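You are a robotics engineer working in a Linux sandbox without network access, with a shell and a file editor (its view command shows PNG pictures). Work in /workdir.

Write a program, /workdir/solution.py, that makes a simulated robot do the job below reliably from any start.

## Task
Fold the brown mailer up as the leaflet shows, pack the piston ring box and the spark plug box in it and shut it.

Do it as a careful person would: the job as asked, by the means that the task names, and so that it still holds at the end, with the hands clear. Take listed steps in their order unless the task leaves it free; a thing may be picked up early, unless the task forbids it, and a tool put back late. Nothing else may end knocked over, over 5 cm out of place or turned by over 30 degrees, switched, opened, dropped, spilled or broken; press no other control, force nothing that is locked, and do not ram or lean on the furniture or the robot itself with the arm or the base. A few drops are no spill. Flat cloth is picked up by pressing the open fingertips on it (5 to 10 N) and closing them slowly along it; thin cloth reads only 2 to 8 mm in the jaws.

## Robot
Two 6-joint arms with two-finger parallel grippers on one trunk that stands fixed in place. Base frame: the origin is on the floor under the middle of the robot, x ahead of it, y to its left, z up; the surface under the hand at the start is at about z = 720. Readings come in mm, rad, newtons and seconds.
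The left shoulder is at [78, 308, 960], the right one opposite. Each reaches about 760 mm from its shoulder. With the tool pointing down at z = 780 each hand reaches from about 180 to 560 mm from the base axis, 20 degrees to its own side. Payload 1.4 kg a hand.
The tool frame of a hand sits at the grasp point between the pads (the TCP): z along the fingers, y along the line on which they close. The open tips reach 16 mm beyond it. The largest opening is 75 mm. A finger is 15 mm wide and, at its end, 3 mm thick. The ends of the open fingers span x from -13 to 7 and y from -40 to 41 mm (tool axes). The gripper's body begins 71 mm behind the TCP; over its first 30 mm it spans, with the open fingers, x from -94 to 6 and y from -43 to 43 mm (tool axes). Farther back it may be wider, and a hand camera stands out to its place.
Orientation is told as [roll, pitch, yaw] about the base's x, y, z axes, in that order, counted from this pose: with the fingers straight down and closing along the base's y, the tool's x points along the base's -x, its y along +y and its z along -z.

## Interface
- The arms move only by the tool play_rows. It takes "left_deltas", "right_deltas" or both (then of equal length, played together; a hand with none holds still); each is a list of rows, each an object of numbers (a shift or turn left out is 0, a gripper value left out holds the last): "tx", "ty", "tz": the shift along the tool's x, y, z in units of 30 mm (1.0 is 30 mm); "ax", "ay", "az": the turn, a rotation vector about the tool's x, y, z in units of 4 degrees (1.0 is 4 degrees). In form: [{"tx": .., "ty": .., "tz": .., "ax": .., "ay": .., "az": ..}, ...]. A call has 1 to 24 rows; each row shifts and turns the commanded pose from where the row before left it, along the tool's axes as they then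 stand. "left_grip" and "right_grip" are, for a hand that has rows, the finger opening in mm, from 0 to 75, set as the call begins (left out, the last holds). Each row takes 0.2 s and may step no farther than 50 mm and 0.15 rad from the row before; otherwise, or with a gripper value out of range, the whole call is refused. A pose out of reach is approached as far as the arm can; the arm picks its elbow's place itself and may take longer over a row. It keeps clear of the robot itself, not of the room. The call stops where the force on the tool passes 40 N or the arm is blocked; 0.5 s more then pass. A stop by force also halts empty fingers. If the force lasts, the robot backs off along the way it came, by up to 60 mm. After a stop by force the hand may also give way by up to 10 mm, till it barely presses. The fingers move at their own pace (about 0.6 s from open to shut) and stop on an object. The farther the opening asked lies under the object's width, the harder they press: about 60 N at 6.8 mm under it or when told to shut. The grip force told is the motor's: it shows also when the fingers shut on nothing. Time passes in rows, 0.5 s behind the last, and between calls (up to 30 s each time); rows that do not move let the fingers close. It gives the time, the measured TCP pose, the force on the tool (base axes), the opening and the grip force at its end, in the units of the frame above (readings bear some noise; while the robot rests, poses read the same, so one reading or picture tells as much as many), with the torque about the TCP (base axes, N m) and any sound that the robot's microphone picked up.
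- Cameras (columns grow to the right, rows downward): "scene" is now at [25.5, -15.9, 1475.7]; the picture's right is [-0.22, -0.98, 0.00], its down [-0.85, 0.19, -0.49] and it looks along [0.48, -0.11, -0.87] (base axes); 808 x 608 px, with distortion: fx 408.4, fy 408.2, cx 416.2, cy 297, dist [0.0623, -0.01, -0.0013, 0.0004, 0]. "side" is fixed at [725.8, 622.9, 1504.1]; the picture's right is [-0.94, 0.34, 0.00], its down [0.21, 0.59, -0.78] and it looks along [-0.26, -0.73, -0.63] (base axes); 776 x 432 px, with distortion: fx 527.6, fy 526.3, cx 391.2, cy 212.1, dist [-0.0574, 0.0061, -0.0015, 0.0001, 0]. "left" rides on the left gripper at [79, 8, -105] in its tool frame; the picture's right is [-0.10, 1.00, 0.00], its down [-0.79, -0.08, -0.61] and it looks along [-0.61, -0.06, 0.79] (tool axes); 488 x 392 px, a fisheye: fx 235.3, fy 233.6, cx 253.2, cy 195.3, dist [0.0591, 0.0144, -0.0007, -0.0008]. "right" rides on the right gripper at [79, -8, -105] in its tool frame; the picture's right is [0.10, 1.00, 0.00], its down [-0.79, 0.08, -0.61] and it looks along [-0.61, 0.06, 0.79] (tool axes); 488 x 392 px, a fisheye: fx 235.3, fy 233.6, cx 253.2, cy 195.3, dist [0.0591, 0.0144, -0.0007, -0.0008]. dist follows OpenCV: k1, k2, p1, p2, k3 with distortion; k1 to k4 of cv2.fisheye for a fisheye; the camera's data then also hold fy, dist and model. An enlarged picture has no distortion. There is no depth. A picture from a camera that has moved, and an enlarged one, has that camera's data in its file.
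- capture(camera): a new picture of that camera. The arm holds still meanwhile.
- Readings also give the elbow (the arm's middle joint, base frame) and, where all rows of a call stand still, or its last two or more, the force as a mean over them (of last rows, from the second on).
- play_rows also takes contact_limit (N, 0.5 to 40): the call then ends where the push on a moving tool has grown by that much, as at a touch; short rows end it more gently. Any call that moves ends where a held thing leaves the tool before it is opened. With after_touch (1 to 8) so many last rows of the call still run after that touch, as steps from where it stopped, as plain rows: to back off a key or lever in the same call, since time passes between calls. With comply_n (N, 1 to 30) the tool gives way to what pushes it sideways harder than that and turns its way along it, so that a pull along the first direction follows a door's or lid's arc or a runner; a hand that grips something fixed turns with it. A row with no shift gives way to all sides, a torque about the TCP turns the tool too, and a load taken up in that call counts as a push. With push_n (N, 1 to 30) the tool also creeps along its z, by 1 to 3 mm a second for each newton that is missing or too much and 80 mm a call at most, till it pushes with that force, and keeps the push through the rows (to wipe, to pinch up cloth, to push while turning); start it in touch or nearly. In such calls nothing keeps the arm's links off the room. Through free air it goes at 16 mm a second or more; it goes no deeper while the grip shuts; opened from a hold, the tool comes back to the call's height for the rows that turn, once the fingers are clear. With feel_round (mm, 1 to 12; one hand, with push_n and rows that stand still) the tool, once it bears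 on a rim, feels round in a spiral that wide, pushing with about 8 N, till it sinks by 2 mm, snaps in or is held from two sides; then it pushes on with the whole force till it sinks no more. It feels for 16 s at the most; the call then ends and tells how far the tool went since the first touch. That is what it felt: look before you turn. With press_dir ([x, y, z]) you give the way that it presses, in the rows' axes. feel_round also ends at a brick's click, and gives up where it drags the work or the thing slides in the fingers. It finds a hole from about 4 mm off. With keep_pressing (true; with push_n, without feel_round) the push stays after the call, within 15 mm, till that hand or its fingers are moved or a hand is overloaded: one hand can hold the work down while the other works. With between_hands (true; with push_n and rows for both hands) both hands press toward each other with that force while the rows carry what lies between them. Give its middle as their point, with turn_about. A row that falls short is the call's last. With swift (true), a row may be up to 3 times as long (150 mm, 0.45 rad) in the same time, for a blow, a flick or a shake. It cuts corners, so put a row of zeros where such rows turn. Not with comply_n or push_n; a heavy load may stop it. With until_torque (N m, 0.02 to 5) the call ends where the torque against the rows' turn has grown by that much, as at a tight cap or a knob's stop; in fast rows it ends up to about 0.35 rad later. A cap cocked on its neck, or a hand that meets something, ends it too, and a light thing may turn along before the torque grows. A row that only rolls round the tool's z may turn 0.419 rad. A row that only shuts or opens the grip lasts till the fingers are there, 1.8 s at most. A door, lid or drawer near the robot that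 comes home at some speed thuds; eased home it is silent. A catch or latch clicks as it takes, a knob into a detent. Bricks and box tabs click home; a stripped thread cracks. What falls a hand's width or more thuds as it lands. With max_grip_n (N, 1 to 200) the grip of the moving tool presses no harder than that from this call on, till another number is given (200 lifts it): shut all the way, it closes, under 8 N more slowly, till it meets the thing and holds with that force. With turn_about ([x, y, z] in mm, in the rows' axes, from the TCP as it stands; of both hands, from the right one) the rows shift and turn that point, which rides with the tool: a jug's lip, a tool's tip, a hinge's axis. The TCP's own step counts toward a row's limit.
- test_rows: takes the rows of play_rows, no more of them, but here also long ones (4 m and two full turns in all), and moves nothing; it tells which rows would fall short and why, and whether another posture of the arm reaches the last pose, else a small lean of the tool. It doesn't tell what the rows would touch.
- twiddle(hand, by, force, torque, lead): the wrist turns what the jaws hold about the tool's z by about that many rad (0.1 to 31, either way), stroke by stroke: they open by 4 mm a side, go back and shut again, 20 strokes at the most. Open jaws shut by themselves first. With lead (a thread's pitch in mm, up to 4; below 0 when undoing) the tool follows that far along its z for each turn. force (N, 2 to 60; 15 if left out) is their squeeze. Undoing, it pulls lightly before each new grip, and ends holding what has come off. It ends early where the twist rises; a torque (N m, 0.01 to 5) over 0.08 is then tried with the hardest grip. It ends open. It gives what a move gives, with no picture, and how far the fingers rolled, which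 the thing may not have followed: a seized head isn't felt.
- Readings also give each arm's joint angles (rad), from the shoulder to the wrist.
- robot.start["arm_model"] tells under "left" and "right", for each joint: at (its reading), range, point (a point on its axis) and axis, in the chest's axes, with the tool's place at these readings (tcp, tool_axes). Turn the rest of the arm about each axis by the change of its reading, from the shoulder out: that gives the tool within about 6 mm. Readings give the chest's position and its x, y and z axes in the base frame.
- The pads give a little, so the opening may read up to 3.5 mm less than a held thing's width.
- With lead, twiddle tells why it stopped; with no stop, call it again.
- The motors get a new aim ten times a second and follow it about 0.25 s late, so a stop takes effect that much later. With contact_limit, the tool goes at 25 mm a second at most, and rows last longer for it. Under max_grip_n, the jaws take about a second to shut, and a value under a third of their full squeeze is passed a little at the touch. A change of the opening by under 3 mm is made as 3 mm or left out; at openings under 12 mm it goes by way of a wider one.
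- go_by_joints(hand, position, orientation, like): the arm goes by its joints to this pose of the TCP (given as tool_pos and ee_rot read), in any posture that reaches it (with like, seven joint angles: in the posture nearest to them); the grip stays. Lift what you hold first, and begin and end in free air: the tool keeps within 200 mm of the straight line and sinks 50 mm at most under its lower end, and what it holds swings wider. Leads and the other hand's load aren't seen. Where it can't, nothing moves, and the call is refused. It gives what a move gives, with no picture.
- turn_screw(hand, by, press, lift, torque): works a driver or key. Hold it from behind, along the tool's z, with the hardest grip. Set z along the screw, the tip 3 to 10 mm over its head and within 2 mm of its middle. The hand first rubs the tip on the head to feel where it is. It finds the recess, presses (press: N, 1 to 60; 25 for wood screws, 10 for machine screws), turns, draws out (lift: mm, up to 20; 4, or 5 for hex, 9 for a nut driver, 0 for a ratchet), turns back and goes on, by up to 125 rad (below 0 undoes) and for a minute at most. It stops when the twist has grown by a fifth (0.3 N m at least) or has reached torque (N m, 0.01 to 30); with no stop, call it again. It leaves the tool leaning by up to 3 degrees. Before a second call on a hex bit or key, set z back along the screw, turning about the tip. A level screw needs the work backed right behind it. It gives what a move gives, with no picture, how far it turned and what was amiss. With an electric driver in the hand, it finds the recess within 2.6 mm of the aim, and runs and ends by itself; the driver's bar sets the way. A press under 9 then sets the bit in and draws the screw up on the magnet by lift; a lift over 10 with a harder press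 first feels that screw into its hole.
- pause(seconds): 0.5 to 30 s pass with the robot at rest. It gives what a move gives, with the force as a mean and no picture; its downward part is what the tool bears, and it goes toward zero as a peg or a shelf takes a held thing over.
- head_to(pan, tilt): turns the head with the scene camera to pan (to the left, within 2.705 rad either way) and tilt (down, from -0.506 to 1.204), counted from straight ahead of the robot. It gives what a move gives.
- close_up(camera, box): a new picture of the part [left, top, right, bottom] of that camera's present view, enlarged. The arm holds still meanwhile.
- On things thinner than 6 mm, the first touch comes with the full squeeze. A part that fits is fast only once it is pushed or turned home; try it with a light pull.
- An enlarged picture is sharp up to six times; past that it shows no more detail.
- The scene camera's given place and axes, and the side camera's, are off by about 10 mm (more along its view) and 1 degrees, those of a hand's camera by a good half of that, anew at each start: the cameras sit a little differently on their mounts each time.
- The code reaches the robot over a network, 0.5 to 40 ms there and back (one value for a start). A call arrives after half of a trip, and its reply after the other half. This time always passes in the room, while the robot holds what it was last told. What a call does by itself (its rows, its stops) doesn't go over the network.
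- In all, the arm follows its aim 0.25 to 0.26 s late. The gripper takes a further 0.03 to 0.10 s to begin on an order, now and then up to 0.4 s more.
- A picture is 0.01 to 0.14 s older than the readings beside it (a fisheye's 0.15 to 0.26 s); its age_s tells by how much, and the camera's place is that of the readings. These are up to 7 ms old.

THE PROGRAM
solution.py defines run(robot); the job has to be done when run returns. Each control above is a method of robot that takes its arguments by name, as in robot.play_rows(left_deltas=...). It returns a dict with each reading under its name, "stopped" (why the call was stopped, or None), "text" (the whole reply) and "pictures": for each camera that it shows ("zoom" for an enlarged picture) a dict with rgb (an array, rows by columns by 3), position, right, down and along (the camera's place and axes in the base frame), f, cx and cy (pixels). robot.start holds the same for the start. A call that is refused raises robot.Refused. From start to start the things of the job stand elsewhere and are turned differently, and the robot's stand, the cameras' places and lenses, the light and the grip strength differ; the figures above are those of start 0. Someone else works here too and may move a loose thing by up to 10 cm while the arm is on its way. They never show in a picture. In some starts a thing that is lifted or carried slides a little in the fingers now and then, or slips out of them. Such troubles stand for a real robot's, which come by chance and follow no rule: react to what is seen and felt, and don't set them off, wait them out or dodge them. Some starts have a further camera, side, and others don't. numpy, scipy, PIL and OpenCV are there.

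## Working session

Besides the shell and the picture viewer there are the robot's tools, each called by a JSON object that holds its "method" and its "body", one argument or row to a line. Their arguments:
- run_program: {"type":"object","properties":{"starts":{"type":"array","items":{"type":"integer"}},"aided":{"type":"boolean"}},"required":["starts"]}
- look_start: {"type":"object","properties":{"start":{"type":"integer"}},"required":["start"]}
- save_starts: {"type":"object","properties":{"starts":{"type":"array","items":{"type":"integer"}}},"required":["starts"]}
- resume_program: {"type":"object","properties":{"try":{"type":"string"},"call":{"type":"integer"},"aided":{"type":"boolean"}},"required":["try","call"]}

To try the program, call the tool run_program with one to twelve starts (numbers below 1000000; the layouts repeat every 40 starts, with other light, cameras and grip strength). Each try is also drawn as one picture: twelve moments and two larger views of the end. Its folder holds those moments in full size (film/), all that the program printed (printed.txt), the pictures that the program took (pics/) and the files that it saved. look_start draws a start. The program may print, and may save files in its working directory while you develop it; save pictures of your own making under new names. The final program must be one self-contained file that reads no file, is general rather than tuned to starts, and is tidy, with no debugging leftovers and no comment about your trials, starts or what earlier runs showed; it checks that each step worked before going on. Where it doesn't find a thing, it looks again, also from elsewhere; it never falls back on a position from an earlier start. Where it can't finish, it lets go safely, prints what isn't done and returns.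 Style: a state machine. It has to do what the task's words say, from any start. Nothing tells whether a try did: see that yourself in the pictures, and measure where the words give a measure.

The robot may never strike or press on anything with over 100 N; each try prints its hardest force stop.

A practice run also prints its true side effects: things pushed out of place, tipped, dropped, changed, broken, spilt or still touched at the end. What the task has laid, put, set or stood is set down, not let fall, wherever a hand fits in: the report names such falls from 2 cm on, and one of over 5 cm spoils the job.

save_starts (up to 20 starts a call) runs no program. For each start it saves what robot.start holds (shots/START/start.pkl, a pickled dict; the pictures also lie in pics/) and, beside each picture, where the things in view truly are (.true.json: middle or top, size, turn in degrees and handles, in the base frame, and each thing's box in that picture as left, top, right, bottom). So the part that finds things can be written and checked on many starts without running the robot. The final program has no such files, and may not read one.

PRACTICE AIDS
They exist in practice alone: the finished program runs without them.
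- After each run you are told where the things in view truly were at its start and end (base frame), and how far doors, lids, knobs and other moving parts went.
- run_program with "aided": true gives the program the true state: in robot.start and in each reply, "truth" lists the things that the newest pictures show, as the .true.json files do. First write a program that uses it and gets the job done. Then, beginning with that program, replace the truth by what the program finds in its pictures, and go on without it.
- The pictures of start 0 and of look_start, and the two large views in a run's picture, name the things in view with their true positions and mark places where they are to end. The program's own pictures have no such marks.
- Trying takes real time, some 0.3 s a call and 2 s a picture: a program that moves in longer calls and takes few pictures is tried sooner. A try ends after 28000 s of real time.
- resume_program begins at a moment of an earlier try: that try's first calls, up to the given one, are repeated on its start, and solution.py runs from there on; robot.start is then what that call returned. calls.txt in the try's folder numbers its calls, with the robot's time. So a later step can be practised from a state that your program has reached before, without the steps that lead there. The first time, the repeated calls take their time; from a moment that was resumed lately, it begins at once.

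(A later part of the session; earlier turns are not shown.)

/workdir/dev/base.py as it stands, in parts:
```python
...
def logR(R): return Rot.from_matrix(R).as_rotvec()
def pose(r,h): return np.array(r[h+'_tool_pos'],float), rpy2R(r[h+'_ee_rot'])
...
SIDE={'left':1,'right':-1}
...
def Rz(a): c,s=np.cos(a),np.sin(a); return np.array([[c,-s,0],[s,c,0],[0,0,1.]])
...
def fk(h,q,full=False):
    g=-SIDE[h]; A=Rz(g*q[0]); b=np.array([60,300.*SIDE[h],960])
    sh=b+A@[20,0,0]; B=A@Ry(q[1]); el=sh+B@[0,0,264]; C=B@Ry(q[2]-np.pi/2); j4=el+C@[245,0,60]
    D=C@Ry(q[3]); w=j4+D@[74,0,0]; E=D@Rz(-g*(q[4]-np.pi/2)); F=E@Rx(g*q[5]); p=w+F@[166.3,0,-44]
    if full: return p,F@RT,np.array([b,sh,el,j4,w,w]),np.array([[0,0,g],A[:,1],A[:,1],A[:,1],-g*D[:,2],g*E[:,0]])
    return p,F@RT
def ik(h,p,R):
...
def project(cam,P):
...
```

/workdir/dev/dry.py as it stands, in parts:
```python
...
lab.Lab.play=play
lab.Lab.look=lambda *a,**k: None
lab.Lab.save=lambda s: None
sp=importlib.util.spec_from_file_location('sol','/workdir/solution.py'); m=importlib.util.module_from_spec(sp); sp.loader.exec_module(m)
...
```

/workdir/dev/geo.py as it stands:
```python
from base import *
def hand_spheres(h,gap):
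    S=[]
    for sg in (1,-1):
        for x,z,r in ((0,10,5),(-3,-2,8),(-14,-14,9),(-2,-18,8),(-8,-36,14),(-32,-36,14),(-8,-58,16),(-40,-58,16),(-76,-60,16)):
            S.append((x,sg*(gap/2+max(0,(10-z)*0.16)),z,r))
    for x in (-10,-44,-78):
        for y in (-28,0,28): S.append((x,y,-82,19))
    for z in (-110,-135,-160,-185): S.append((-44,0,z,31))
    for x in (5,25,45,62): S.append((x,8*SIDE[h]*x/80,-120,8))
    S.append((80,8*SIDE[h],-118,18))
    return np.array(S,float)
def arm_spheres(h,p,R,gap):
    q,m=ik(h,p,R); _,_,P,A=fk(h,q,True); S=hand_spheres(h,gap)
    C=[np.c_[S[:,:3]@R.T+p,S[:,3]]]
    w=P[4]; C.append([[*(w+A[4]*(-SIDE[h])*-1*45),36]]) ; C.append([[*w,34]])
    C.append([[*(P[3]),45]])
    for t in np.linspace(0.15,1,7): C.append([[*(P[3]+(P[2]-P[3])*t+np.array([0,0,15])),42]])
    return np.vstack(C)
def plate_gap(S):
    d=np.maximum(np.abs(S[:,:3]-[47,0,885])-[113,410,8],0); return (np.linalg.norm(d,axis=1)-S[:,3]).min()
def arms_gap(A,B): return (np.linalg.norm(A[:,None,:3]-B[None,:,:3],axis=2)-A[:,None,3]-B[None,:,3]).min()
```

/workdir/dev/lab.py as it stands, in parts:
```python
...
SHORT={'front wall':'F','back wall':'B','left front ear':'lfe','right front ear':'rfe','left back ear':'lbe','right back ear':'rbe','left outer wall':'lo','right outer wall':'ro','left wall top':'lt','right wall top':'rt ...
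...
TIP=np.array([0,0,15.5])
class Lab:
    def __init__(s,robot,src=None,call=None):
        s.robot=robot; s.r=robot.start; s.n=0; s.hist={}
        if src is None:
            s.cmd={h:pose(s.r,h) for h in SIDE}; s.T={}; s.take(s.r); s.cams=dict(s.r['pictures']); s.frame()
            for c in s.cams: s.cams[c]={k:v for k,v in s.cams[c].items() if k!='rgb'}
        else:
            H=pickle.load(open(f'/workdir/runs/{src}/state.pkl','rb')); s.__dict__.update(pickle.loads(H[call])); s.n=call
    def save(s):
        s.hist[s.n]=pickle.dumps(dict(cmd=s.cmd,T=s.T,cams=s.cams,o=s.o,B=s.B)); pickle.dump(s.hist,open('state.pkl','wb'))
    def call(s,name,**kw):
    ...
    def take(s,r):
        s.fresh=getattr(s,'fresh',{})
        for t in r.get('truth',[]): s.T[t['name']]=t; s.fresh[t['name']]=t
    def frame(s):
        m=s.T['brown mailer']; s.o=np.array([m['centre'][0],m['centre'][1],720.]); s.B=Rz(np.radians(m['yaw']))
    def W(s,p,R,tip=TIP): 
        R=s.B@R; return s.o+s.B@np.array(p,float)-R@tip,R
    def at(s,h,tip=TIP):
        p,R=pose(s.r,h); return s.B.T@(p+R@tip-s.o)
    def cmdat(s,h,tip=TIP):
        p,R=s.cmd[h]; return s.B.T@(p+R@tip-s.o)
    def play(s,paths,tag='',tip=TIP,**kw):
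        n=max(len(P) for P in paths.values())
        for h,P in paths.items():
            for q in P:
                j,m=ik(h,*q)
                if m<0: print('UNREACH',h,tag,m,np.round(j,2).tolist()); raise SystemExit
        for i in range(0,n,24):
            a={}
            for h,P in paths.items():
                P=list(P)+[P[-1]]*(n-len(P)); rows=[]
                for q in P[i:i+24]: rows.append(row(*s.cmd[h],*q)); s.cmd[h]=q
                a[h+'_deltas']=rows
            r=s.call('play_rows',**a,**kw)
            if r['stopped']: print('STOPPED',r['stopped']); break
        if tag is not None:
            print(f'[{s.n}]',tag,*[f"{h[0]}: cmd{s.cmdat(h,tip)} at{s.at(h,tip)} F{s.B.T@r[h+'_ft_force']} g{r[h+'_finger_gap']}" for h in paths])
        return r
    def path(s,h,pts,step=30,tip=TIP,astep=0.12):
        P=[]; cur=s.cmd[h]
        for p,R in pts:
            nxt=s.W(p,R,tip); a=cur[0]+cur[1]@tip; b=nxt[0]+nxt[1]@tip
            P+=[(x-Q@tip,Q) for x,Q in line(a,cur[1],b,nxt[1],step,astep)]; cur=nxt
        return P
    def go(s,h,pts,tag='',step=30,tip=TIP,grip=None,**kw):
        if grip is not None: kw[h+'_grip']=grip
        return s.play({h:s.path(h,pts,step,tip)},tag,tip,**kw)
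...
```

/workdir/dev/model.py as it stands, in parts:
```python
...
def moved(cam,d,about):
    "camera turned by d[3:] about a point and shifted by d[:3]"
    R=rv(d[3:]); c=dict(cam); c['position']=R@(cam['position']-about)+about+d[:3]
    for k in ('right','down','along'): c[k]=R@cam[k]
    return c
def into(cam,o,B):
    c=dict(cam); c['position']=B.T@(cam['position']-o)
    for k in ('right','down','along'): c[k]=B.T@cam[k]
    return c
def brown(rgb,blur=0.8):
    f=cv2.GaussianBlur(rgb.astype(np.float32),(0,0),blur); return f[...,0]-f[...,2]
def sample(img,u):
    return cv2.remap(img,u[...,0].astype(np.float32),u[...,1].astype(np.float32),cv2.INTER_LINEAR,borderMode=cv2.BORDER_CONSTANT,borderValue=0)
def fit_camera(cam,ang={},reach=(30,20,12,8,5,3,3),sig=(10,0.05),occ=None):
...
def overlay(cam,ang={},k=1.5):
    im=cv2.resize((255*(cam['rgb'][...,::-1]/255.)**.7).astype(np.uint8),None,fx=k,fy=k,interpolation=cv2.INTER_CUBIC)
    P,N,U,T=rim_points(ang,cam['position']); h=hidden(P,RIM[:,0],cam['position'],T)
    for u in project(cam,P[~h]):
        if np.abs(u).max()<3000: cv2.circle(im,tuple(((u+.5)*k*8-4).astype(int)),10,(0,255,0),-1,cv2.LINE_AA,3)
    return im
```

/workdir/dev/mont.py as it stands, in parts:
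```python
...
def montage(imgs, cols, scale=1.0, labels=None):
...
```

View /workdir/start0/pics/000_side.png

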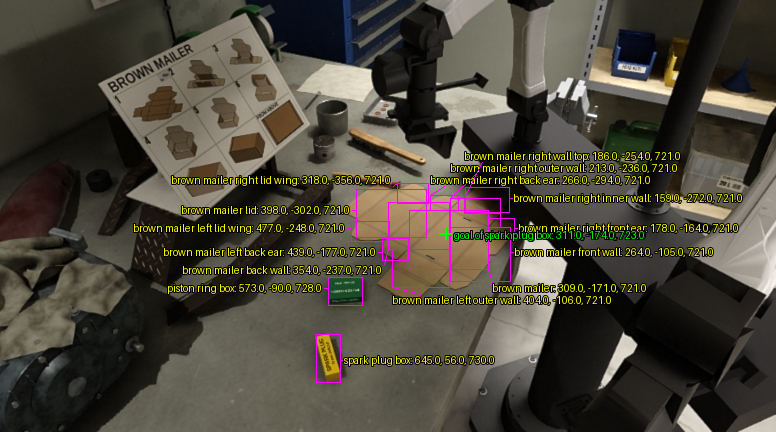

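```bash
cd /workdir; python3 -c "
import json
T={}
for c in ['scene','left','right','side']:
    for t in json.load(open(f'shots/23/pics/000_{c}.true.json'))['things']: T[t['name']]=t
for k,t in T.items(): print({a:b for a,b in t.items() if a!='box'})
" | cut -c1-420; ls view; ls runs/011_start23 runs/012_start23 | head -40
```

```text
{'name': 'brown mailer', 'centre': [436.0, -73.0, 721.0], 'size': [171.0, 101.0, 3.0], 'yaw': -120.0, 'tilt': 0, 'foot_top_z': [720.0, 723.0]}
{'name': 'piston ring box', 'centre': [449.0, 199.0, 728.0], 'size': [66.0, 55.0, 16.0], 'yaw': -178.0, 'tilt': 0, 'foot_top_z': [720.0, 736.0]}
{'name': 'brown mailer inside', 'top': [439.0, -74.0, 723.0], 'size': [127.0, 74.0], 'yaw': -120.0}
{'name': 'spark plug box', 'centre': [374.0, 113.0, 730.0], 'size': [85.0, 24.0, 20.0], 'yaw': -123.0, 'tilt': 0, 'foot_top_z': [720.0, 740.0]}
{'name': 'brown mailer right front ear', 'centre': [316.0, -124.0, 721.0], 'handles': [[311.0, -140.0, 721.0]], 'moves': 'turns', 'axis': [-0.87, 0.5, 0.0], 'pivot': [325.0, -104.0, 721.0], 'now': -0.0, 'shut_open': [90.0, 0.0]}
{'name': 'brown mailer right outer wall', 'centre': [379.0, -173.0, 721.0], 'moves': 'turns', 'axis': [-0.87, 0.5, 0.0], 'pivot': [393.0, -147.0, 721.0], 'now': -0.0, 'shut_open': [90.0, 0.0]}
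{'name': 'brown mailer right wall top', 'centre': [362.0, -201.0, 721.0], 'moves': 'turns', 'axis': [-0.87, 0.5, 0.0], 'pivot': [364.0, -198.0, 721.0], 'now': -0.0, 'shut_open': [90.0, 0.0]}
{'name': 'brown mailer right inner wall', 'centre': [346.0, -229.0, 721.0], 'handles': [[336.0, -248.0, 721.0]], 'moves': 'turns', 'axis': [-0.87, 0.5, 0.0], 'pivot': [361.0, -204.0, 721.0], 'now': -0.0, 'shut_open': [90.0, 0.0]}
{'name': 'brown mailer front wall', 'centre': [367.0, -33.0, 721.0], 'moves': 'turns', 'axis': [0.5, 0.87, 0.0], 'pivot': [392.0, -47.0, 721.0], 'now': 0.0, 'shut_open': [90.0, 0.0]}
{'name': 'brown mailer right back ear', 'centre': [452.0, -202.0, 721.0], 'handles': [[441.0, -215.0, 721.0]], 'moves': 'turns', 'axis': [-0.87, 0.5, 0.0], 'pivot': [465.0, -184.0, 721.0], 'now': 0.0, 'shut_open': [90.0, 0.0]}
{'name': 'brown mailer back wall', 'centre': [506.0, -112.0, 721.0], 'moves': 'turns', 'axis': [-0.5, -0.87, 0.0], 'pivot': [480.0, -98.0, 721.0], 'now': -0.0, 'shut_open': [90.0, 0.0]}
{'name': 'brown mailer left front ear', 'centre': [420.0, 57.0, 721.0], 'handles': [[431.0, 70.0, 721.0]], 'moves': 'turns', 'axis': [0.87, -0.5, 0.0], 'pivot': [407.0, 39.0, 721.0], 'now': -0.0, 'shut_open': [90.0, 0.0]}
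{'name': 'lapping stick', 'centre': [350.0, -370.0, 729.0], 'size': [21.0, 21.0, 180.0], 'yaw': -127.0, 'tilt': 91, 'foot_top_z': [713.0, 744.0]}
{'name': 'brown mailer right lid wing', 'centre': [526.0, -235.0, 721.0], 'handles': [[524.0, -257.0, 721.0]], 'moves': 'turns', 'axis': [-0.87, 0.5, 0.0], 'pivot': [535.0, -215.0, 721.0], 'now': 0.0, 'shut_open': [90.0, 0.0]}
{'name': 'brown mailer left outer wall', 'centre': [493.0, 28.0, 721.0], 'moves': 'turns', 'axis': [0.87, -0.5, 0.0], 'pivot': [479.0, 2.0, 721.0], 'now': -0.0, 'shut_open': [90.0, 0.0]}
{'name': 'brown mailer lid', 'centre': [573.0, -151.0, 721.0], 'moves': 'turns', 'axis': [-0.5, -0.87, 0.0], 'pivot': [531.0, -127.0, 721.0], 'now': -0.0, 'shut_open': [90.0, 0.0]}
a.png
b.png
m0.png
m12.png
m18.png
m24.png
m6.png
runs/011_start23:
calls.txt
film
film.png
log.pkl
pics
printed.txt
solution.py
state.pkl
v017_push_scene.jpg
v018_push_right.jpg
v023_lift6_scene.jpg
v027_lift13_scene.jpg
v031_lift25_scene.jpg

runs/012_start23:
cal.pkl
calls.txt
film
film.png
log.pkl
obs.pkl
pics
printed.txt
solution.py
state.pkl
v005_start_scene.jpg
v006_start_side.jpg
```

```bash
cd /workdir; cat dev/rect.py dev/mont.py; cat > /tmp/a.py <<'E'
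import sys; sys.path.insert(0,'/workdir/dev')
from model import *
from mont import montage
out=[]
for run in ('012_start23','012_start10'):
    data,T=pickle.load(open(f'runs/{run}/cal.pkl','rb'))
    for h in SIDE:
        best=None
        for hh,cmd,r,cam in data:
            if hh!=h: continue
            c=into(cam,*pose(r,h)); u=project(c,[[0,-38,15],[0,38,15]]).astype(int)
            b=brown(cam['rgb'],8); s=min(b[y-15,x] for x,y in u)
            if best is None or s>best[0]: best=(s,c)
        c=best[1]; k=2.2; im=cv2.resize((255*(c['rgb'][...,::-1]/255.)**.5).astype(np.uint8),None,fx=k,fy=k,interpolation=cv2.INTER_CUBIC)
        for sg in (1,-1):
            P=np.array([(6,37.5,-68),(6,37.5,15.5),(-6,37.5,15.5),(-45,37.5,-30),(-60,37.5,-42),(-75,37.5,-48)])*[1,sg,1]
            Q=np.array([(6,37.5+24,-53),(6,44.5,-12),(6,39.8,15.5),(-6,39.8,15.5)])*[1,sg,1]
            for L in (P,Q):
                L=np.vstack([np.linspace(a,b,8) for a,b in zip(L,L[1:])])
                cv2.polylines(im,[((project(c,L)+.5)*k).astype(np.int32)],False,(0,255,0),1)
        out.append(im[int(150*k):,int(70*k):int(430*k)])
cv2.imwrite('view/a.png',montage(out,2))
E
python3 /tmp/a.py
```

```text
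from base import *
def rectify(cam,o,ex,ey,xr,yr,s):
    xs=np.arange(xr[0],xr[1],1/s); ys=np.arange(yr[1],yr[0],-1/s)
    X,Y=np.meshgrid(xs,ys); P=o+X[...,None]*ex+Y[...,None]*ey
    u=project(cam,P.reshape(-1,3)).reshape(*X.shape,2).astype(np.float32)
    return cv2.remap(cam['rgb'],u[...,0],u[...,1],cv2.INTER_CUBIC)
def grid(im,xr,yr,s,d=10):
    im=im.copy(); ov=im.copy()
    for x in range(int(np.ceil(xr[0]/d))*d,int(xr[1]),d):
        u=int(round((x-xr[0])*s)); cv2.line(ov,(u,0),(u,im.shape[0]),(0,255,255),1); cv2.putText(im,str(x),(u+2,12),0,0.38,(255,255,255),1)
    for y in range(int(np.ceil(yr[0]/d))*d,int(yr[1]),d):
        v=int(round((yr[1]-y)*s)); cv2.line(ov,(0,v),(im.shape[1],v),(0,255,255),1); cv2.putText(im,str(y),(2,v-2),0,0.38,(255,255,255),1)
    return cv2.addWeighted(im,0.75,ov,0.25,0)
import sys, cv2, numpy as np, pickle
def montage(imgs, cols, scale=1.0, labels=None):
    h=max(i.shape[0] for i in imgs); w=max(i.shape[1] for i in imgs)
    rows=(len(imgs)+cols-1)//cols
    M=np.zeros((rows*h,cols*w,3),np.uint8)
    for k,i in enumerate(imgs):
        i=i.copy()
        if labels: cv2.putText(i,str(labels[k]),(5,25),cv2.FONT_HERSHEY_SIMPLEX,0.9,(0,255,255),2)
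        M[(k//cols)*h:(k//cols)*h+i.shape[0],(k%cols)*w:(k%cols)*w+i.shape[1]]=i
    if scale!=1: M=cv2.resize(M,None,fx=scale,fy=scale,interpolation=cv2.INTER_AREA if scale<1 else cv2.INTER_CUBIC)
    return M
```

View /workdir/view/a.png

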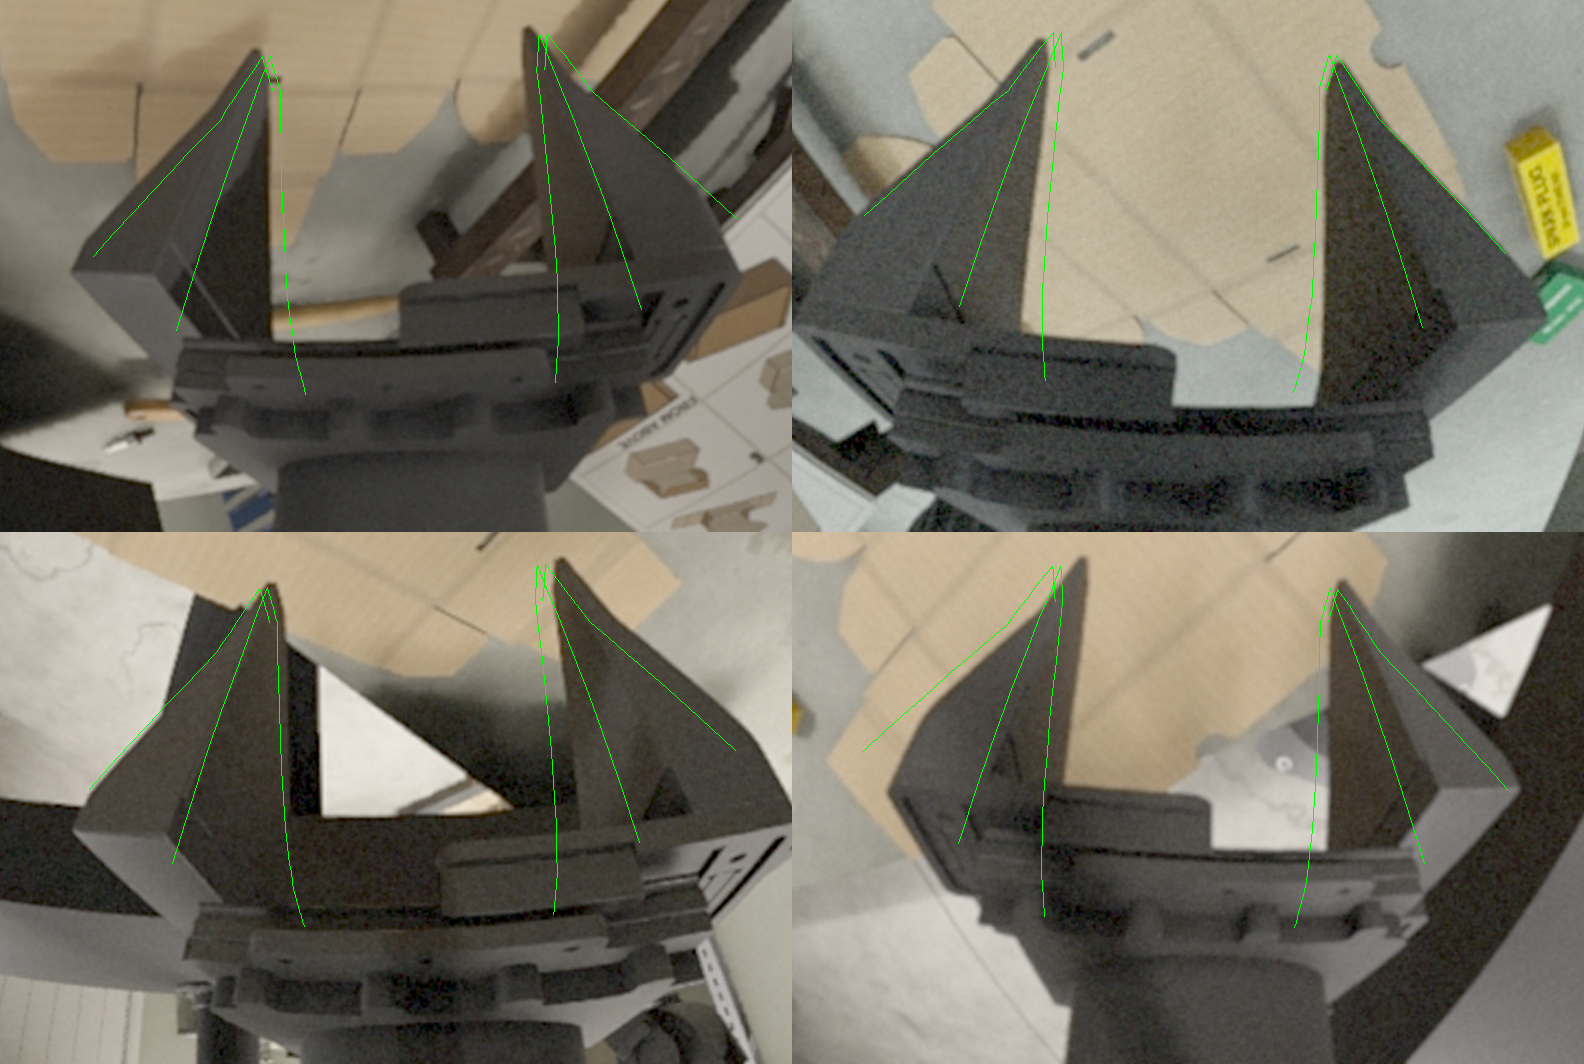

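```bash
cd /workdir; cat > dev/mount.py <<'E'
from model import *
SHAPE=np.array([2.3,3.8,7,14.5,22.5, -6,-19,-32,-45,-57.])
ZO=np.array([15.5,4,-12,-30,-48.]); ZI=np.array([15.5,0,-15,-30,-40.])
def finger_edges(shape,half=37.5):
    P=[];Tn=[];W=[]
    for sg in (1,-1):
        outer=np.c_[np.full(5,6.),half+shape[:5],ZO][::-1]; inner=np.c_[shape[5:],np.full(5,half),ZI]
        L=np.vstack([outer,[[6,half,15.5]],inner])*[1,sg,1]
        for k,(a,b) in enumerate(zip(L,L[1:])):
            n=(6,6,6,5,2,3,6,6,6,3)[k]; t=(np.arange(n)+.5)/n if k!=4 else np.array([.4,.6])
            P.append(a+(b-a)*t[:,None]); Tn.append(np.tile((b-a)/np.linalg.norm(b-a)*sg,(n,1)))
    return np.vstack(P),np.vstack(Tn)
ABOUT=None
def find(cam,img,shape,rr):
    P,Tn=finger_edges(shape); u=project(cam,P); tg=project(cam,P+Tn*.1)-u; n=np.c_[-tg[:,1],tg[:,0]]; n/=np.linalg.norm(n,axis=1)[:,None]
    s=np.arange(-rr-2,rr+2.1,.5); pr=sample(img,u[:,None]+n[:,None]*s[None,:,None]); g=(pr[:,4:]-pr[:,:-4]); s=s[2:-2]
    k=np.clip((g*np.exp(-.35*(s/rr)**2)).argmax(1),1,len(s)-2); i=np.arange(len(k)); a,b,c=g[i,k-1],g[i,k],g[i,k+1]
    off=s[k]+.25*np.clip((a-c)/np.minimum(a-2*b+c,-1e-6),-2,2)
    return n,(u*n).sum(1)+off,b>12
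def fit_mount(c0,shape=SHAPE,reach=(14,10,6,4,2.5,2.5)):
    "c0 in tool frame"
    img=cv2.GaussianBlur(c0['rgb'].astype(np.float32).mean(2),(0,0),.7); d=np.zeros(6); about=c0['position']; prior=np.diag([1/4.]*3+[1/.008]*3); P,_=finger_edges(shape)
    for rr in reach:
        n,tgt,good=find(moved(c0,d,about),img,shape,rr)
        f=lambda dd:((project(moved(c0,dd,about),P)*n).sum(1)-tgt)[good]
        for it in range(4):
            r=f(d); J=np.array([(f(d+e*h)-r)/h for e,h in zip(np.eye(6),[.1]*3+[1e-3]*3)]).T
            sg=max(0.4,rr/5); w=1/(1+(r/sg)**2)/sg**2/3
            d=d-np.linalg.solve(J.T@(J*w[:,None])+prior**2,J.T@(w*r)+prior**2@d)
    r=f(d); return d,dict(n=n,tgt=tgt,good=good,inl=int((abs(r)<.7).sum()),r=r)
def draw(c,shape,k=2.2):
    im=cv2.resize((255*(c['rgb'][...,::-1]/255.)**.5).astype(np.uint8),None,fx=k,fy=k,interpolation=cv2.INTER_CUBIC)
    for u in project(c,finger_edges(shape)[0]): cv2.circle(im,tuple(((u+.5)*k*8-4).astype(int)),9,(0,255,0),-1,cv2.LINE_AA,3)
    return im[int(150*k):int(330*k),int(70*k):int(430*k)]
if __name__=='__main__':
    from mont import montage
    from scipy.optimize import least_squares
    np.set_printoptions(precision=2)
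    C=[]
    for s in range(30):
        r=pickle.load(open(f'/workdir/shots/{s}/start.pkl','rb'))
        for h in SIDE: C.append(into(r['pictures'][h],*pose(r,h)))
    shape=SHAPE.copy()
    for it in range(8):
        F=[fit_mount(c,shape) for c in C]; use=[i for i,(d,f) in enumerate(F) if f['inl']>45]
        # joint step, mounts eliminated
        A=np.eye(10)*1e-2; b=np.zeros(10); prior=np.diag([1/4.]*3+[1/.008]*3)
        for i in use:
            d,f=F[i]; c=C[i]; g=lambda x:((project(moved(c,x[:6],c['position']),finger_edges(x[6:])[0])*f['n']).sum(1)-f['tgt'])[f['good']]
            x=np.r_[d,shape]; r=g(x); J=np.array([(g(x+e*h)-r)/h for e,h in zip(np.eye(16),[.1]*3+[1e-3]*3+[.1]*10)]).T
            w=1/(1+(r/.5)**2)/.25/3; H=J.T@(J*w[:,None]); gr=J.T@(w*r); H[:6,:6]+=prior**2; gr[:6]+=prior**2@d
            K=np.linalg.solve(H[:6,:6],np.c_[H[:6,6:],gr[:6]]); A+=H[6:,6:]-H[6:,:6]@K[:,:-1]; b+=gr[6:]-H[6:,:6]@K[:,-1]
        shape-=np.linalg.solve(A,b); D=np.array([F[i][0] for i in use])*[1,1,1,57.3,57.3,57.3]
        print(len(use),np.mean([F[i][1]['inl'] for i in use]),shape,D.mean(0),D.std(0))
    cv2.imwrite('/workdir/view/a.png',montage([draw(moved(C[i],F[i][0],C[i]['position']),shape) for i in use[:6]],2))
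E
cd dev; python3 mount.py
```

```text
55 62.472727272727276 [  2.5    4.51   7.49  15.09  22.58  -5.22 -18.64 -28.53 -37.99 -48.84] [-1.87  0.03  3.25 -0.07  0.03  0.06] [4.53 3.4  5.03 0.23 0.2  0.15]
57 77.01754385964912 [  2.55   4.62   7.57  15.17  22.63  -5.1  -18.62 -28.4  -38.22 -45.88] [-1.39 -0.17  2.72 -0.08  0.06  0.03] [4.71 3.07 5.24 0.28 0.23 0.17]
57 77.89473684210526 [  2.56   4.63   7.58  15.19  22.64  -5.1  -18.61 -28.38 -38.33 -45.6 ] [-1.31 -0.17  2.67 -0.08  0.06  0.03] [4.71 3.08 5.24 0.29 0.24 0.18]
57 77.84210526315789 [  2.57   4.63   7.59  15.2   22.65  -5.1  -18.61 -28.38 -38.37 -45.54] [-1.31 -0.17  2.66 -0.08  0.07  0.03] [4.72 3.08 5.24 0.29 0.24 0.18]
57 77.75438596491227 [  2.57   4.63   7.59  15.2   22.65  -5.1  -18.61 -28.38 -38.39 -45.53] [-1.3  -0.17  2.67 -0.08  0.07  0.03] [4.72 3.08 5.24 0.29 0.24 0.18]
57 77.80701754385964 [  2.57   4.63   7.59  15.2   22.65  -5.1  -18.61 -28.37 -38.4  -45.51] [-1.3  -0.17  2.67 -0.08  0.07  0.03] [4.72 3.08 5.24 0.29 0.24 0.18]
57 77.78947368421052 [  2.57   4.63   7.59  15.2   22.64  -5.11 -18.62 -28.37 -38.4  -45.51] [-1.3  -0.17  2.67 -0.08  0.06  0.03] [4.72 3.08 5.24 0.29 0.24 0.18]
57 77.80701754385964 [  2.57   4.63   7.59  15.2   22.65  -5.1  -18.62 -28.37 -38.4  -45.51] [-1.3  -0.17  2.67 -0.08  0.07  0.03] [4.72 3.08 5.24 0.29 0.24 0.18]
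```

View /workdir/view/a.png

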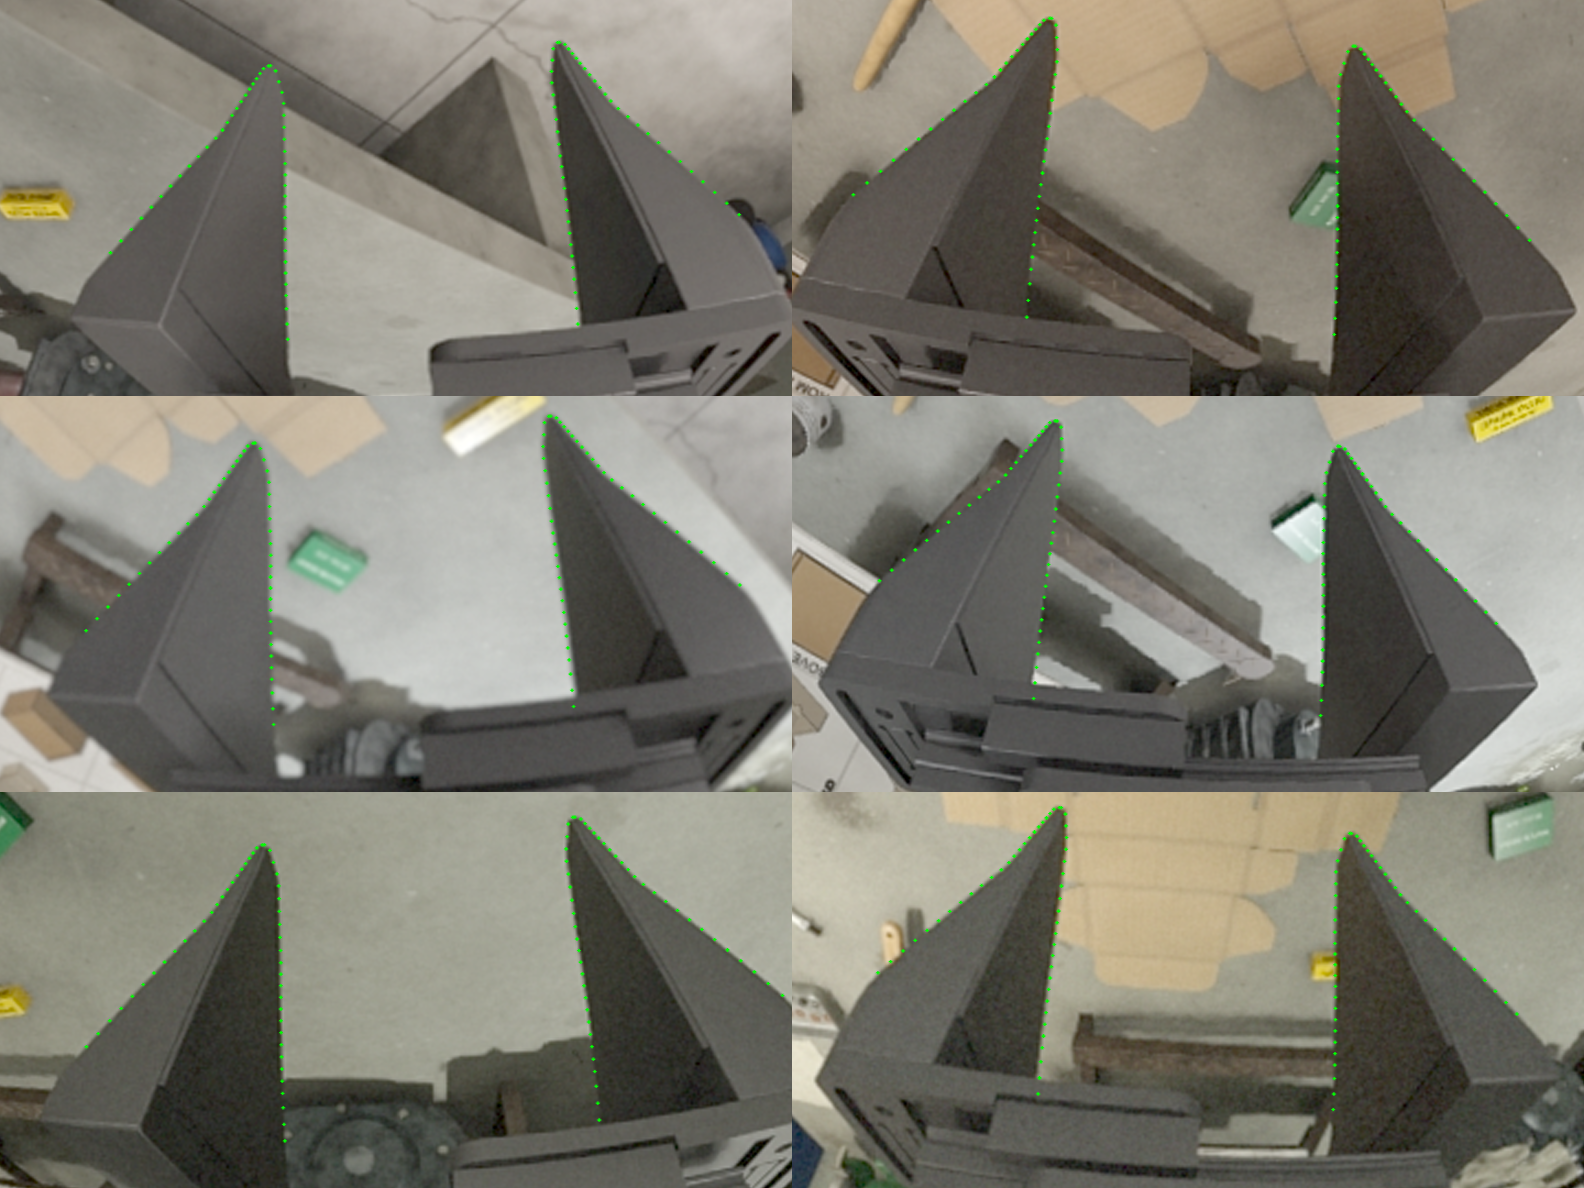

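```bash
cd /workdir/dev; sed -i 's/half=37.5/half=38.2/; s/^SHAPE=.*/SHAPE=np.array([2.57,4.63,7.59,15.2,22.65,-5.1,-18.6,-28.4,-38.4,-45.5])/; s/for it in range(8)/for it in range(4)/' mount.py; python3 mount.py | tail -1
cat > cal2.py <<'E'
from mount import *
from scipy.optimize import least_squares
np.set_printoptions(precision=2)
for run in ('012_start23','012_start10'):
    obs=pickle.load(open(f'/workdir/runs/{run}/obs.pkl','rb'))
    for h in SIDE:
        O=obs[h]; D=[]
        for q,(p,R),cam,pc,Rc,n,cmd in O:
            d,f=fit_mount(into(cam,p,R))
            if f['inl']>60: D.append(d)
        D=np.array(D); d=np.median(D,0); print(run,h,len(O),len(D),'mount',d*[1,1,1,57,57,57],'sd',D.std(0)*[1,1,1,57,57,57])
        rows=[]
        for q,(p,R),cam,pc,Rc,n,cmd in O:
            c=into(cam,p,R); c=moved(c,d,c['position']); Rm=np.c_[c['right'],c['down'],c['along']]
            Rt=Rc@Rm.T; pt=pc-Rt@c['position']
            s=least_squares(lambda x:np.r_[fk(h,x)[0]-pt,100*logR(fk(h,x)[1]@Rt.T)],q)
            qc=ik(h,*cmd)[0]
            rows.append(np.r_[(s.x-q)*57.3,(qc-q)*57.3,pt+Rt@[0,0,15.5]-p-R@[0,0,15.5],n])
        print(np.array(rows).round(1))
E
python3 cal2.py
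```

```text
58 78.24137931034483 [  2.57   4.66   7.55  15.1   22.6   -5.48 -19.03 -28.77 -38.8  -45.76] [-0.23 -0.24  0.69 -0.08  0.05  0.03] [5.11 3.16 5.28 0.29 0.25 0.18]
012_start23 left 15 13 mount [ 2.15  3.24 -6.64 -0.21 -0.35 -0.01] sd [0.21 0.21 0.16 0.06 0.08 0.05]
[[  1.2  -3.1   5.7  -6.4   3.1  -2.8   0.2   1.1  -1.1   0.6  -0.3  -0.3   3.3  -5.9   5.1 225. ]
 [  1.6  -1.1   2.9  -4.9   2.5  -3.3   0.2   0.8  -0.2  -0.    0.5  -0.2   0.  -13.2   2.5 199. ]
 [  2.   -1.7   4.6  -5.9   2.9  -1.9  -0.2   0.7  -0.1  -0.1  -0.2  -0.5  -4.3 -13.8   0.9 183. ]
 [  2.2  -1.2   3.1  -5.2   2.4  -3.7  -0.2  -1.   -0.4   0.    0.3   0.5  -1.8 -16.3   3.5 254. ]
 [  1.6  -1.4   3.   -4.4   2.4  -4.2   0.3  -0.8   0.1  -0.2   0.6   0.4   1.5  -6.4   1.7 357. ]
 [  1.7  -0.8   2.3  -4.4   2.9  -2.3   0.3   0.8  -0.6  -0.3  -0.4  -0.3  -4.   -9.9   7.9 163. ]
 [  2.4  -1.5   3.5  -5.6   3.2  -3.6  -0.1   0.9  -0.9   0.6  -0.2   0.2  -3.4 -17.7   6.5 173. ]
 [  1.9  -0.5   3.   -4.8   2.8  -3.5   0.1  -0.3  -1.    1.1  -0.3   0.4  -0.2 -12.5  -3.  195. ]
 [  2.6  -0.8   2.6  -5.3   2.7  -3.3  -0.1  -0.6   0.1   0.5   0.4   0.4   0.1 -17.7  -0.3 252. ]
 [  1.7  -1.6   2.8  -4.8   2.8  -2.    0.3   1.   -0.1  -0.    0.3  -0.4  -0.2 -11.6   8.1 198. ]
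 [  2.8  -1.6   3.7  -5.4   2.6  -3.2  -0.1  -0.5  -0.6   0.4   0.2   0.4  -2.9 -16.6   2.  291. ]
 [  1.5  -1.9   4.2  -5.7   2.4  -1.9   0.3   0.8  -0.2   0.1  -0.4  -0.2   0.4 -11.5   3.  208. ]
 [  2.2  -0.6   1.8  -4.1   2.7  -3.3  -0.   -0.9   0.8  -1.    0.4   0.2  -5.  -13.9   8.4 209. ]
 [  2.4  -1.4   2.4  -4.9   3.3  -4.1  -0.1  -0.8   0.5  -0.3  -0.3   0.2   3.4  -9.9  -0.9 305. ]
 [  1.8  -2.1   4.2  -5.2   2.9  -1.9   0.2   1.1  -1.    0.2   0.4  -0.2  -1.2 -11.2   5.3 243. ]]
012_start23 right 16 13 mount [-1.9   0.95  7.34 -0.35 -0.17  0.05] sd [0.25 0.3  0.18 0.08 0.04 0.05]
[[ -0.5  -3.1   3.8  -5.1  -1.5  -3.3   0.2   0.5  -0.   -0.   -0.3   0.4  -0.6  -1.2   8.3 328. ]
 [  0.6  -1.9   3.1  -4.7  -1.5  -1.5   0.    0.6  -0.3   0.3   0.5  -0.1  -2.1   9.1   4.1 290. ]
 [  0.7  -5.5  10.3  -9.3  -2.3  -1.3  -0.3   0.9  -0.9   0.2   0.4  -0.2  -5.1  13.4  -3.  280. ]
 [  1.   -2.9   4.8  -5.7  -1.7  -2.3  -0.1  -0.6  -0.    0.3  -0.4   0.3   0.7  12.8  -0.3 289. ]
 [  0.4  -3.3   5.4  -6.3  -1.8  -1.3   0.1   0.7  -0.6   0.   -0.2  -0.1  -0.7   9.8   3.6 289. ]
 [  1.1  -1.3   2.7  -4.9  -2.4  -1.4   0.1   0.8  -1.    0.9   0.4   0.7  -5.2  12.9 -11.  314. ]
 [  0.7  -4.    6.7  -7.3  -1.8  -2.1  -0.1   0.6  -0.5   0.1  -0.4  -0.4   1.4  12.2   1.4 285. ]
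 [  1.4  -0.8   1.7  -3.6  -2.   -0.6   0.1  -0.5   0.2   0.1   0.7   0.6  -4.9  14.1  -5.6 318. ]
 [  0.5  -4.1   8.3  -7.8  -2.   -2.6  -0.2   1.   -0.5   0.4  -0.2   0.4  -1.6   7.7  -7.3 299. ]
 [  0.5  -3.2   5.3  -6.8  -1.5  -2.   -0.3   0.7  -0.7   0.4  -0.5  -0.6  -0.1  10.2   9.1 196. ]
 [  0.4  -3.4   6.2  -7.5  -1.3  -2.9  -0.2   0.4   0.4   0.1  -0.4   0.3  -0.2   5.4   0.4 257. ]
 [  0.4  -2.4   3.9  -5.6  -1.2  -2.   -0.2  -0.7   0.3  -0.5  -0.8  -0.4   1.4   5.2   6.2 296. ]
 [  0.2  -2.9   5.2  -7.4  -2.2  -2.3   0.    0.9  -0.8   0.4   0.4   0.4   3.1   9.6  -8.  264. ]
 [  0.9  -2.5   3.9  -5.   -1.8  -2.   -0.2  -1.1   0.7  -0.5   0.5   0.2  -1.6  11.   -1.6 318. ]
 [  0.4  -5.3   9.7  -9.1  -1.3  -1.8  -0.2   0.8  -0.4   0.3  -0.5  -0.5  -0.    7.    2.2 204. ]
 [  0.1  -3.6   6.3  -6.8  -1.8  -3.3  -0.2   0.6  -0.   -0.1   0.    0.4  -2.8   3.6   7.  184. ]]
012_start10 left 15 14 mount [-1.44 -2.98  1.26  0.02 -0.42  0.26] sd [0.21 0.19 0.27 0.06 0.09 0.05]
[[ -1.9  -0.2   1.3   0.4  -2.8  -0.7  -0.3   0.4   0.1  -0.7  -0.1  -0.5  -1.2  13.1  -7.6 290. ]
 [ -1.5  -0.    1.3   0.5  -2.1  -0.4   0.2   0.5   0.1  -0.1  -0.1  -0.2   0.   11.3  -6.1 226. ]
 [ -1.3   0.    1.8  -1.   -1.6  -0.2   0.2   0.2   0.2  -0.1   0.4   0.6   1.    7.1  -7.7 346. ]
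 [ -1.2   0.4   1.3   0.2  -2.1  -0.3  -0.1  -1.1   0.8  -0.5  -0.   -0.4  -2.2  12.  -12.1 219. ]
 [ -0.7  -0.3   2.7  -1.5  -1.6   0.    0.1   0.5  -0.1  -0.1   0.1   0.8  -3.8   6.1 -10.5 281. ]
 [ -1.7  -0.2   2.6  -0.8  -2.5  -1.5   0.1   0.4  -0.3  -0.4   0.2   0.3   2.9  13.8 -11.5 195. ]
 [ -1.1   0.1   2.2  -0.9  -1.6   0.6  -0.3  -1.3   0.5  -0.2   0.   -0.4  -0.6  11.5 -11.9 173. ]
 [ -1.    0.3   1.6  -1.   -2.3  -1.   -0.2  -1.2   0.6  -0.2   0.7   0.4  -1.2   6.8 -11.5 295. ]
 [ -0.9   0.4  -0.1   0.4  -1.4  -0.2   0.    0.5   0.2  -0.   -0.4   0.5   0.    3.2  -1.3 388. ]
 [ -1.5   0.7   1.    0.2  -2.1  -1.3   0.3  -0.6   0.   -0.1   0.8   0.5  -2.3  10.5 -10.5 385. ]
 [ -1.3  -0.3   2.5  -1.1  -1.7   0.5   0.2   0.2   0.5  -0.4   0.   -0.3  -0.1   9.5  -8.8 295. ]
 [ -1.5   0.6   1.6   0.1  -2.4   0.2   0.4  -0.9   0.3  -0.3   0.7  -0.1   1.9  15.  -17.  183. ]
 [ -0.9   0.4   1.8  -0.7  -1.8  -0.6   0.   -1.1   0.3   0.4  -0.    0.7  -3.3   9.5 -12.3 219. ]
 [ -1.5   0.6   1.7  -0.8  -2.1  -1.    0.1  -0.7  -0.9   0.8  -0.2   0.4   1.4  10.4 -12.8 249. ]
 [ -0.7   0.9   0.9  -0.4  -2.   -0.9   0.1  -0.7  -0.1   0.8   0.7   0.7  -3.1   4.6 -11.1 310. ]]
012_start10 right 15 13 mount [  5.04  -5.5  -11.76   0.06  -0.44  -0.08] sd [0.21 0.18 0.22 0.05 0.03 0.04]
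[[  0.2  -1.9   3.2  -3.3  -0.5   0.9   0.2   0.8  -0.3  -0.3   0.5  -0.3  -2.7   1.8  -1.7 280. ]
 [  2.2  -0.7   1.   -2.    0.8  -0.    0.1  -1.2   0.7   0.   -0.    0.3  -0.3  11.3   0.7 322. ]
 [  0.4  -1.4   2.2  -2.7  -0.2   1.1   0.4   0.6  -0.2  -0.2  -0.    0.1  -1.2   3.    0.8 287. ]
 [  0.8  -0.4   1.1  -2.9  -0.9   0.1   0.4   0.7  -0.7   0.8   0.1   0.7  -2.3   7.6  -6.6 332. ]
 [  1.6  -2.2   2.9  -3.1   0.7   1.   -0.1   0.4  -0.2  -0.4  -0.1  -0.2  -3.    8.4   3.4 284. ]
 [  0.4  -1.6   3.2  -3.8  -0.5   0.4  -0.    0.7   0.1  -0.4  -0.3  -0.1  -2.2   4.   -1.7 226. ]
 [  0.5  -2.    4.   -3.7   0.2  -1.   -0.1   0.8  -0.7   0.1  -0.    0.4  -1.1   3.5  -1.8 192. ]
 [  1.   -0.7   1.4  -2.9  -1.    0.3  -0.1  -0.5  -0.2   0.1   0.4  -0.1  -0.6  10.5  -4.7 318. ]
 [  0.9  -1.8   3.2  -3.5   0.8  -0.    0.1   1.1  -1.2   0.3  -0.2  -0.1  -0.2   3.9  -0.8 271. ]
 [  0.7  -1.1   1.6  -2.6   0.1   1.2  -0.1  -0.6   0.3  -0.4  -0.4  -0.3  -1.    4.9   2.6 196. ]
 [  0.4  -1.1   2.2  -3.5  -0.2  -1.    0.    1.   -1.1   0.7   0.4   0.3   2.1   5.6  -3.  282. ]
 [  0.7  -0.6   1.1  -2.3   0.6  -0.4  -0.1  -1.1   0.4  -0.1  -0.2   0.6   0.9   3.2  -2.  263. ]
 [  1.   -1.1   1.4  -2.3   0.8   1.1  -0.1  -0.6   0.4  -0.6  -0.1  -0.5  -0.    4.2   1.7 301. ]
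 [  1.2  -0.4   0.9  -1.7  -0.8   0.1   0.2  -0.4  -0.2   0.    0.5   0.6  -3.1   8.2  -2.5 334. ]
 [  0.6  -2.    3.2  -3.8   0.6   1.1   0.1   0.6  -0.7   0.5   0.1  -0.2  -1.1   3.   -0.1 196. ]]
```

```bash
cd /workdir/dev
python3 - <<'E'
s=open('mount.py').read()
s=s.replace("SHAPE=np.array([2.57,4.63,7.59,15.2,22.65,-5.1,-18.6,-28.4,-38.4,-45.5])","SHAPE=np.array([2.57,4.66,7.55,15.1,22.6,-5.5,-19.0,-28.8,-38.8,-45.8])")
open('mount.py','w').write(s)
s=open('lab.py').read()
s=s.replace("from base import *","from mount import *\nfrom geo import arm_spheres\nfrom cal import boxpose")
s=s.replace("s.cmd={h:pose(s.r,h) for h in SIDE}; s.T={};","s.cmd={h:pose(s.r,h) for h in SIDE}; s.T={}; s.dq={h:np.zeros(6) for h in SIDE}; s.mount={h:fit_mount(into(s.r['pictures'][h],*pose(s.r,h)))[0] for h in SIDE};")
s=s.replace("dict(cmd=s.cmd,T=s.T,","dict(dq=s.dq,mount=s.mount,cmd=s.cmd,T=s.T,")
s=s.replace("""        m=s.T['brown mailer']; s.o=np.array([m['centre'][0],m['centre'][1],720.]); s.B=Rz(np.radians(m['yaw']))""","""        m=s.T['brown mailer']; s.o=np.array([m['centre'][0],m['centre'][1],720.]); s.B=Rz(np.radians(m['yaw']))
    def true(s,h,P): return fk(h,ik(h,*P)[0]+s.dq[h])
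    def motor(s,h,P): return fk(h,ik(h,*P)[0]-s.dq[h])
    def ang(s): return {v:s.T['brown mailer '+k]['now'] for k,v in SHORT.items() if 'brown mailer '+k in s.T}
    def occ(s,cam,h=None):
        m=np.zeros(cam['rgb'].shape[:2],np.uint8)
        for g in SIDE:
            gap=s.r[g+'_finger_gap']; p,R=s.true(g,pose(s.r,g))
            if g==h:
                c=into(s.raw,*pose(s.r,h)); c=moved(c,s.mount[h],c['position'])
                for sg in (1,-1):
                    Q=np.array([(6,0,16),(-6,0,16),(6,3,16),(6,24,-48),(6,0,-68),(-75,0,-60),(6,24,-68)])+[0,gap/2,0]
                    cv2.fillConvexPoly(m,cv2.convexHull(project(c,Q*[1,sg,1]).astype(np.int32)),1)
                m[315:]=1; m=cv2.dilate(m,np.ones((7,7),np.uint8))
            else:
                S=arm_spheres(g,p,R,gap); C=(S[:,:3]-s.o)@s.B; v=C-cam['position']; D=np.linalg.norm(v,axis=1)
                for u,r,ok in zip(project(cam,C),(S[:,3]+5)/D*cam['f'],v@cam['along']>0.2*D):
                    if ok: cv2.circle(m,tuple(u.astype(int)),int(r),1,-1)
        return m
    def sight(s,h,tag='',tip=TIP,reach=(30,20,12,8,5,3,3)):
        s.fresh={}; r=s.call('capture',camera=h); s.take(r); s.raw=cam=r['pictures'][h]; p,R=pose(s.r,h)
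        if 'brown mailer' in s.fresh: s.frame()
        c=into(cam,p,R); c=moved(c,s.mount[h],c['position']); pt,Rt=s.true(h,(p,R))
        w=into(into(c,-Rt.T@pt,Rt.T),s.o,s.B); w1,info=fit_camera(w,s.ang(),reach=reach,sig=(8,.06),occ=s.occ(w,h))
        Rb=np.c_[w1['right'],w1['down'],w1['along']]@np.c_[c['right'],c['down'],c['along']].T; pb=w1['position']-Rb@c['position']
        if info['inl']>40: s.dq[h]=ik(h,s.o+s.B@pb,s.B@Rb)[0]-ik(h,p,R)[0]
        cv2.imwrite(f'v{s.n:03d}_{tag}_{h}.jpg',overlay(w1,s.ang())); s.save()
        print(f'[{s.n}] SIGHT',tag,h[0],'tip',pb+Rb@tip,'inl',info['inl'],'/',info['n'],s.state())
        return pb+Rb@tip
    def state(s):
        m=s.fresh.get('brown mailer')
        return ' '.join(f"{v}={s.fresh['brown mailer '+k]['now']:.0f}" for k,v in SHORT.items() if 'brown mailer '+k in s.fresh and abs(s.fresh['brown mailer '+k]['now'])>0.5)+(f" box {m['centre']} {m['yaw']} {m['tilt']}" if m else '')""")
s=s.replace("p,R=pose(s.r,h); return s.B.T@(p+R@tip-s.o)","p,R=s.true(h,pose(s.r,h)); return s.B.T@(p+R@tip-s.o)")
s=s.replace("p,R=s.cmd[h]; return s.B.T@(p+R@tip-s.o)","p,R=s.true(h,s.cmd[h]); return s.B.T@(p+R@tip-s.o)")
s=s.replace("P=[]; cur=s.cmd[h]","P=[]; cur=s.true(h,s.cmd[h])")
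s=s.replace("cur=nxt\n        return P","cur=nxt\n        return [s.motor(h,q) for q in P]")
open('lab.py','w').write(s)
s=open('dry.py').read()
s=s.replace("lab.Lab.look=lambda *a,**k: None","lab.Lab.look=lambda *a,**k: None\nlab.Lab.sight=lambda s,h,tag='',tip=lab.TIP,**k: s.at(h,tip)")
open('dry.py','w').write(s)
E
cat ../runs/011_start23/solution.py
```

```text
import sys,os
sys.path.insert(0,'/workdir/dev')
from lab import *
def run(robot):
    L=Lab(robot,'010_start23',5)
    Rr=Rx(np.radians(20))@lean(180,20,0)
    L.go('right',[((50,-113,8),Rr)],'near',step=5)
    for z in (4,1,-1,-3): L.go('right',[((50,-113,z),Rr)],'down',step=5)
    for y in (-110,-107,-104,-101,-98,-95): L.go('right',[((50,y,-2),Rr)],'push',step=5)
    L.look('push',cams=('scene','right'))
    for z in (0,2,4,6,8,10,13,16,20,25):
        L.go('right',[((50,-95,z),Rr)],'lift',step=4)
        if z in (6,13,25): L.look(f'lift{z}',cams=('scene',))
```

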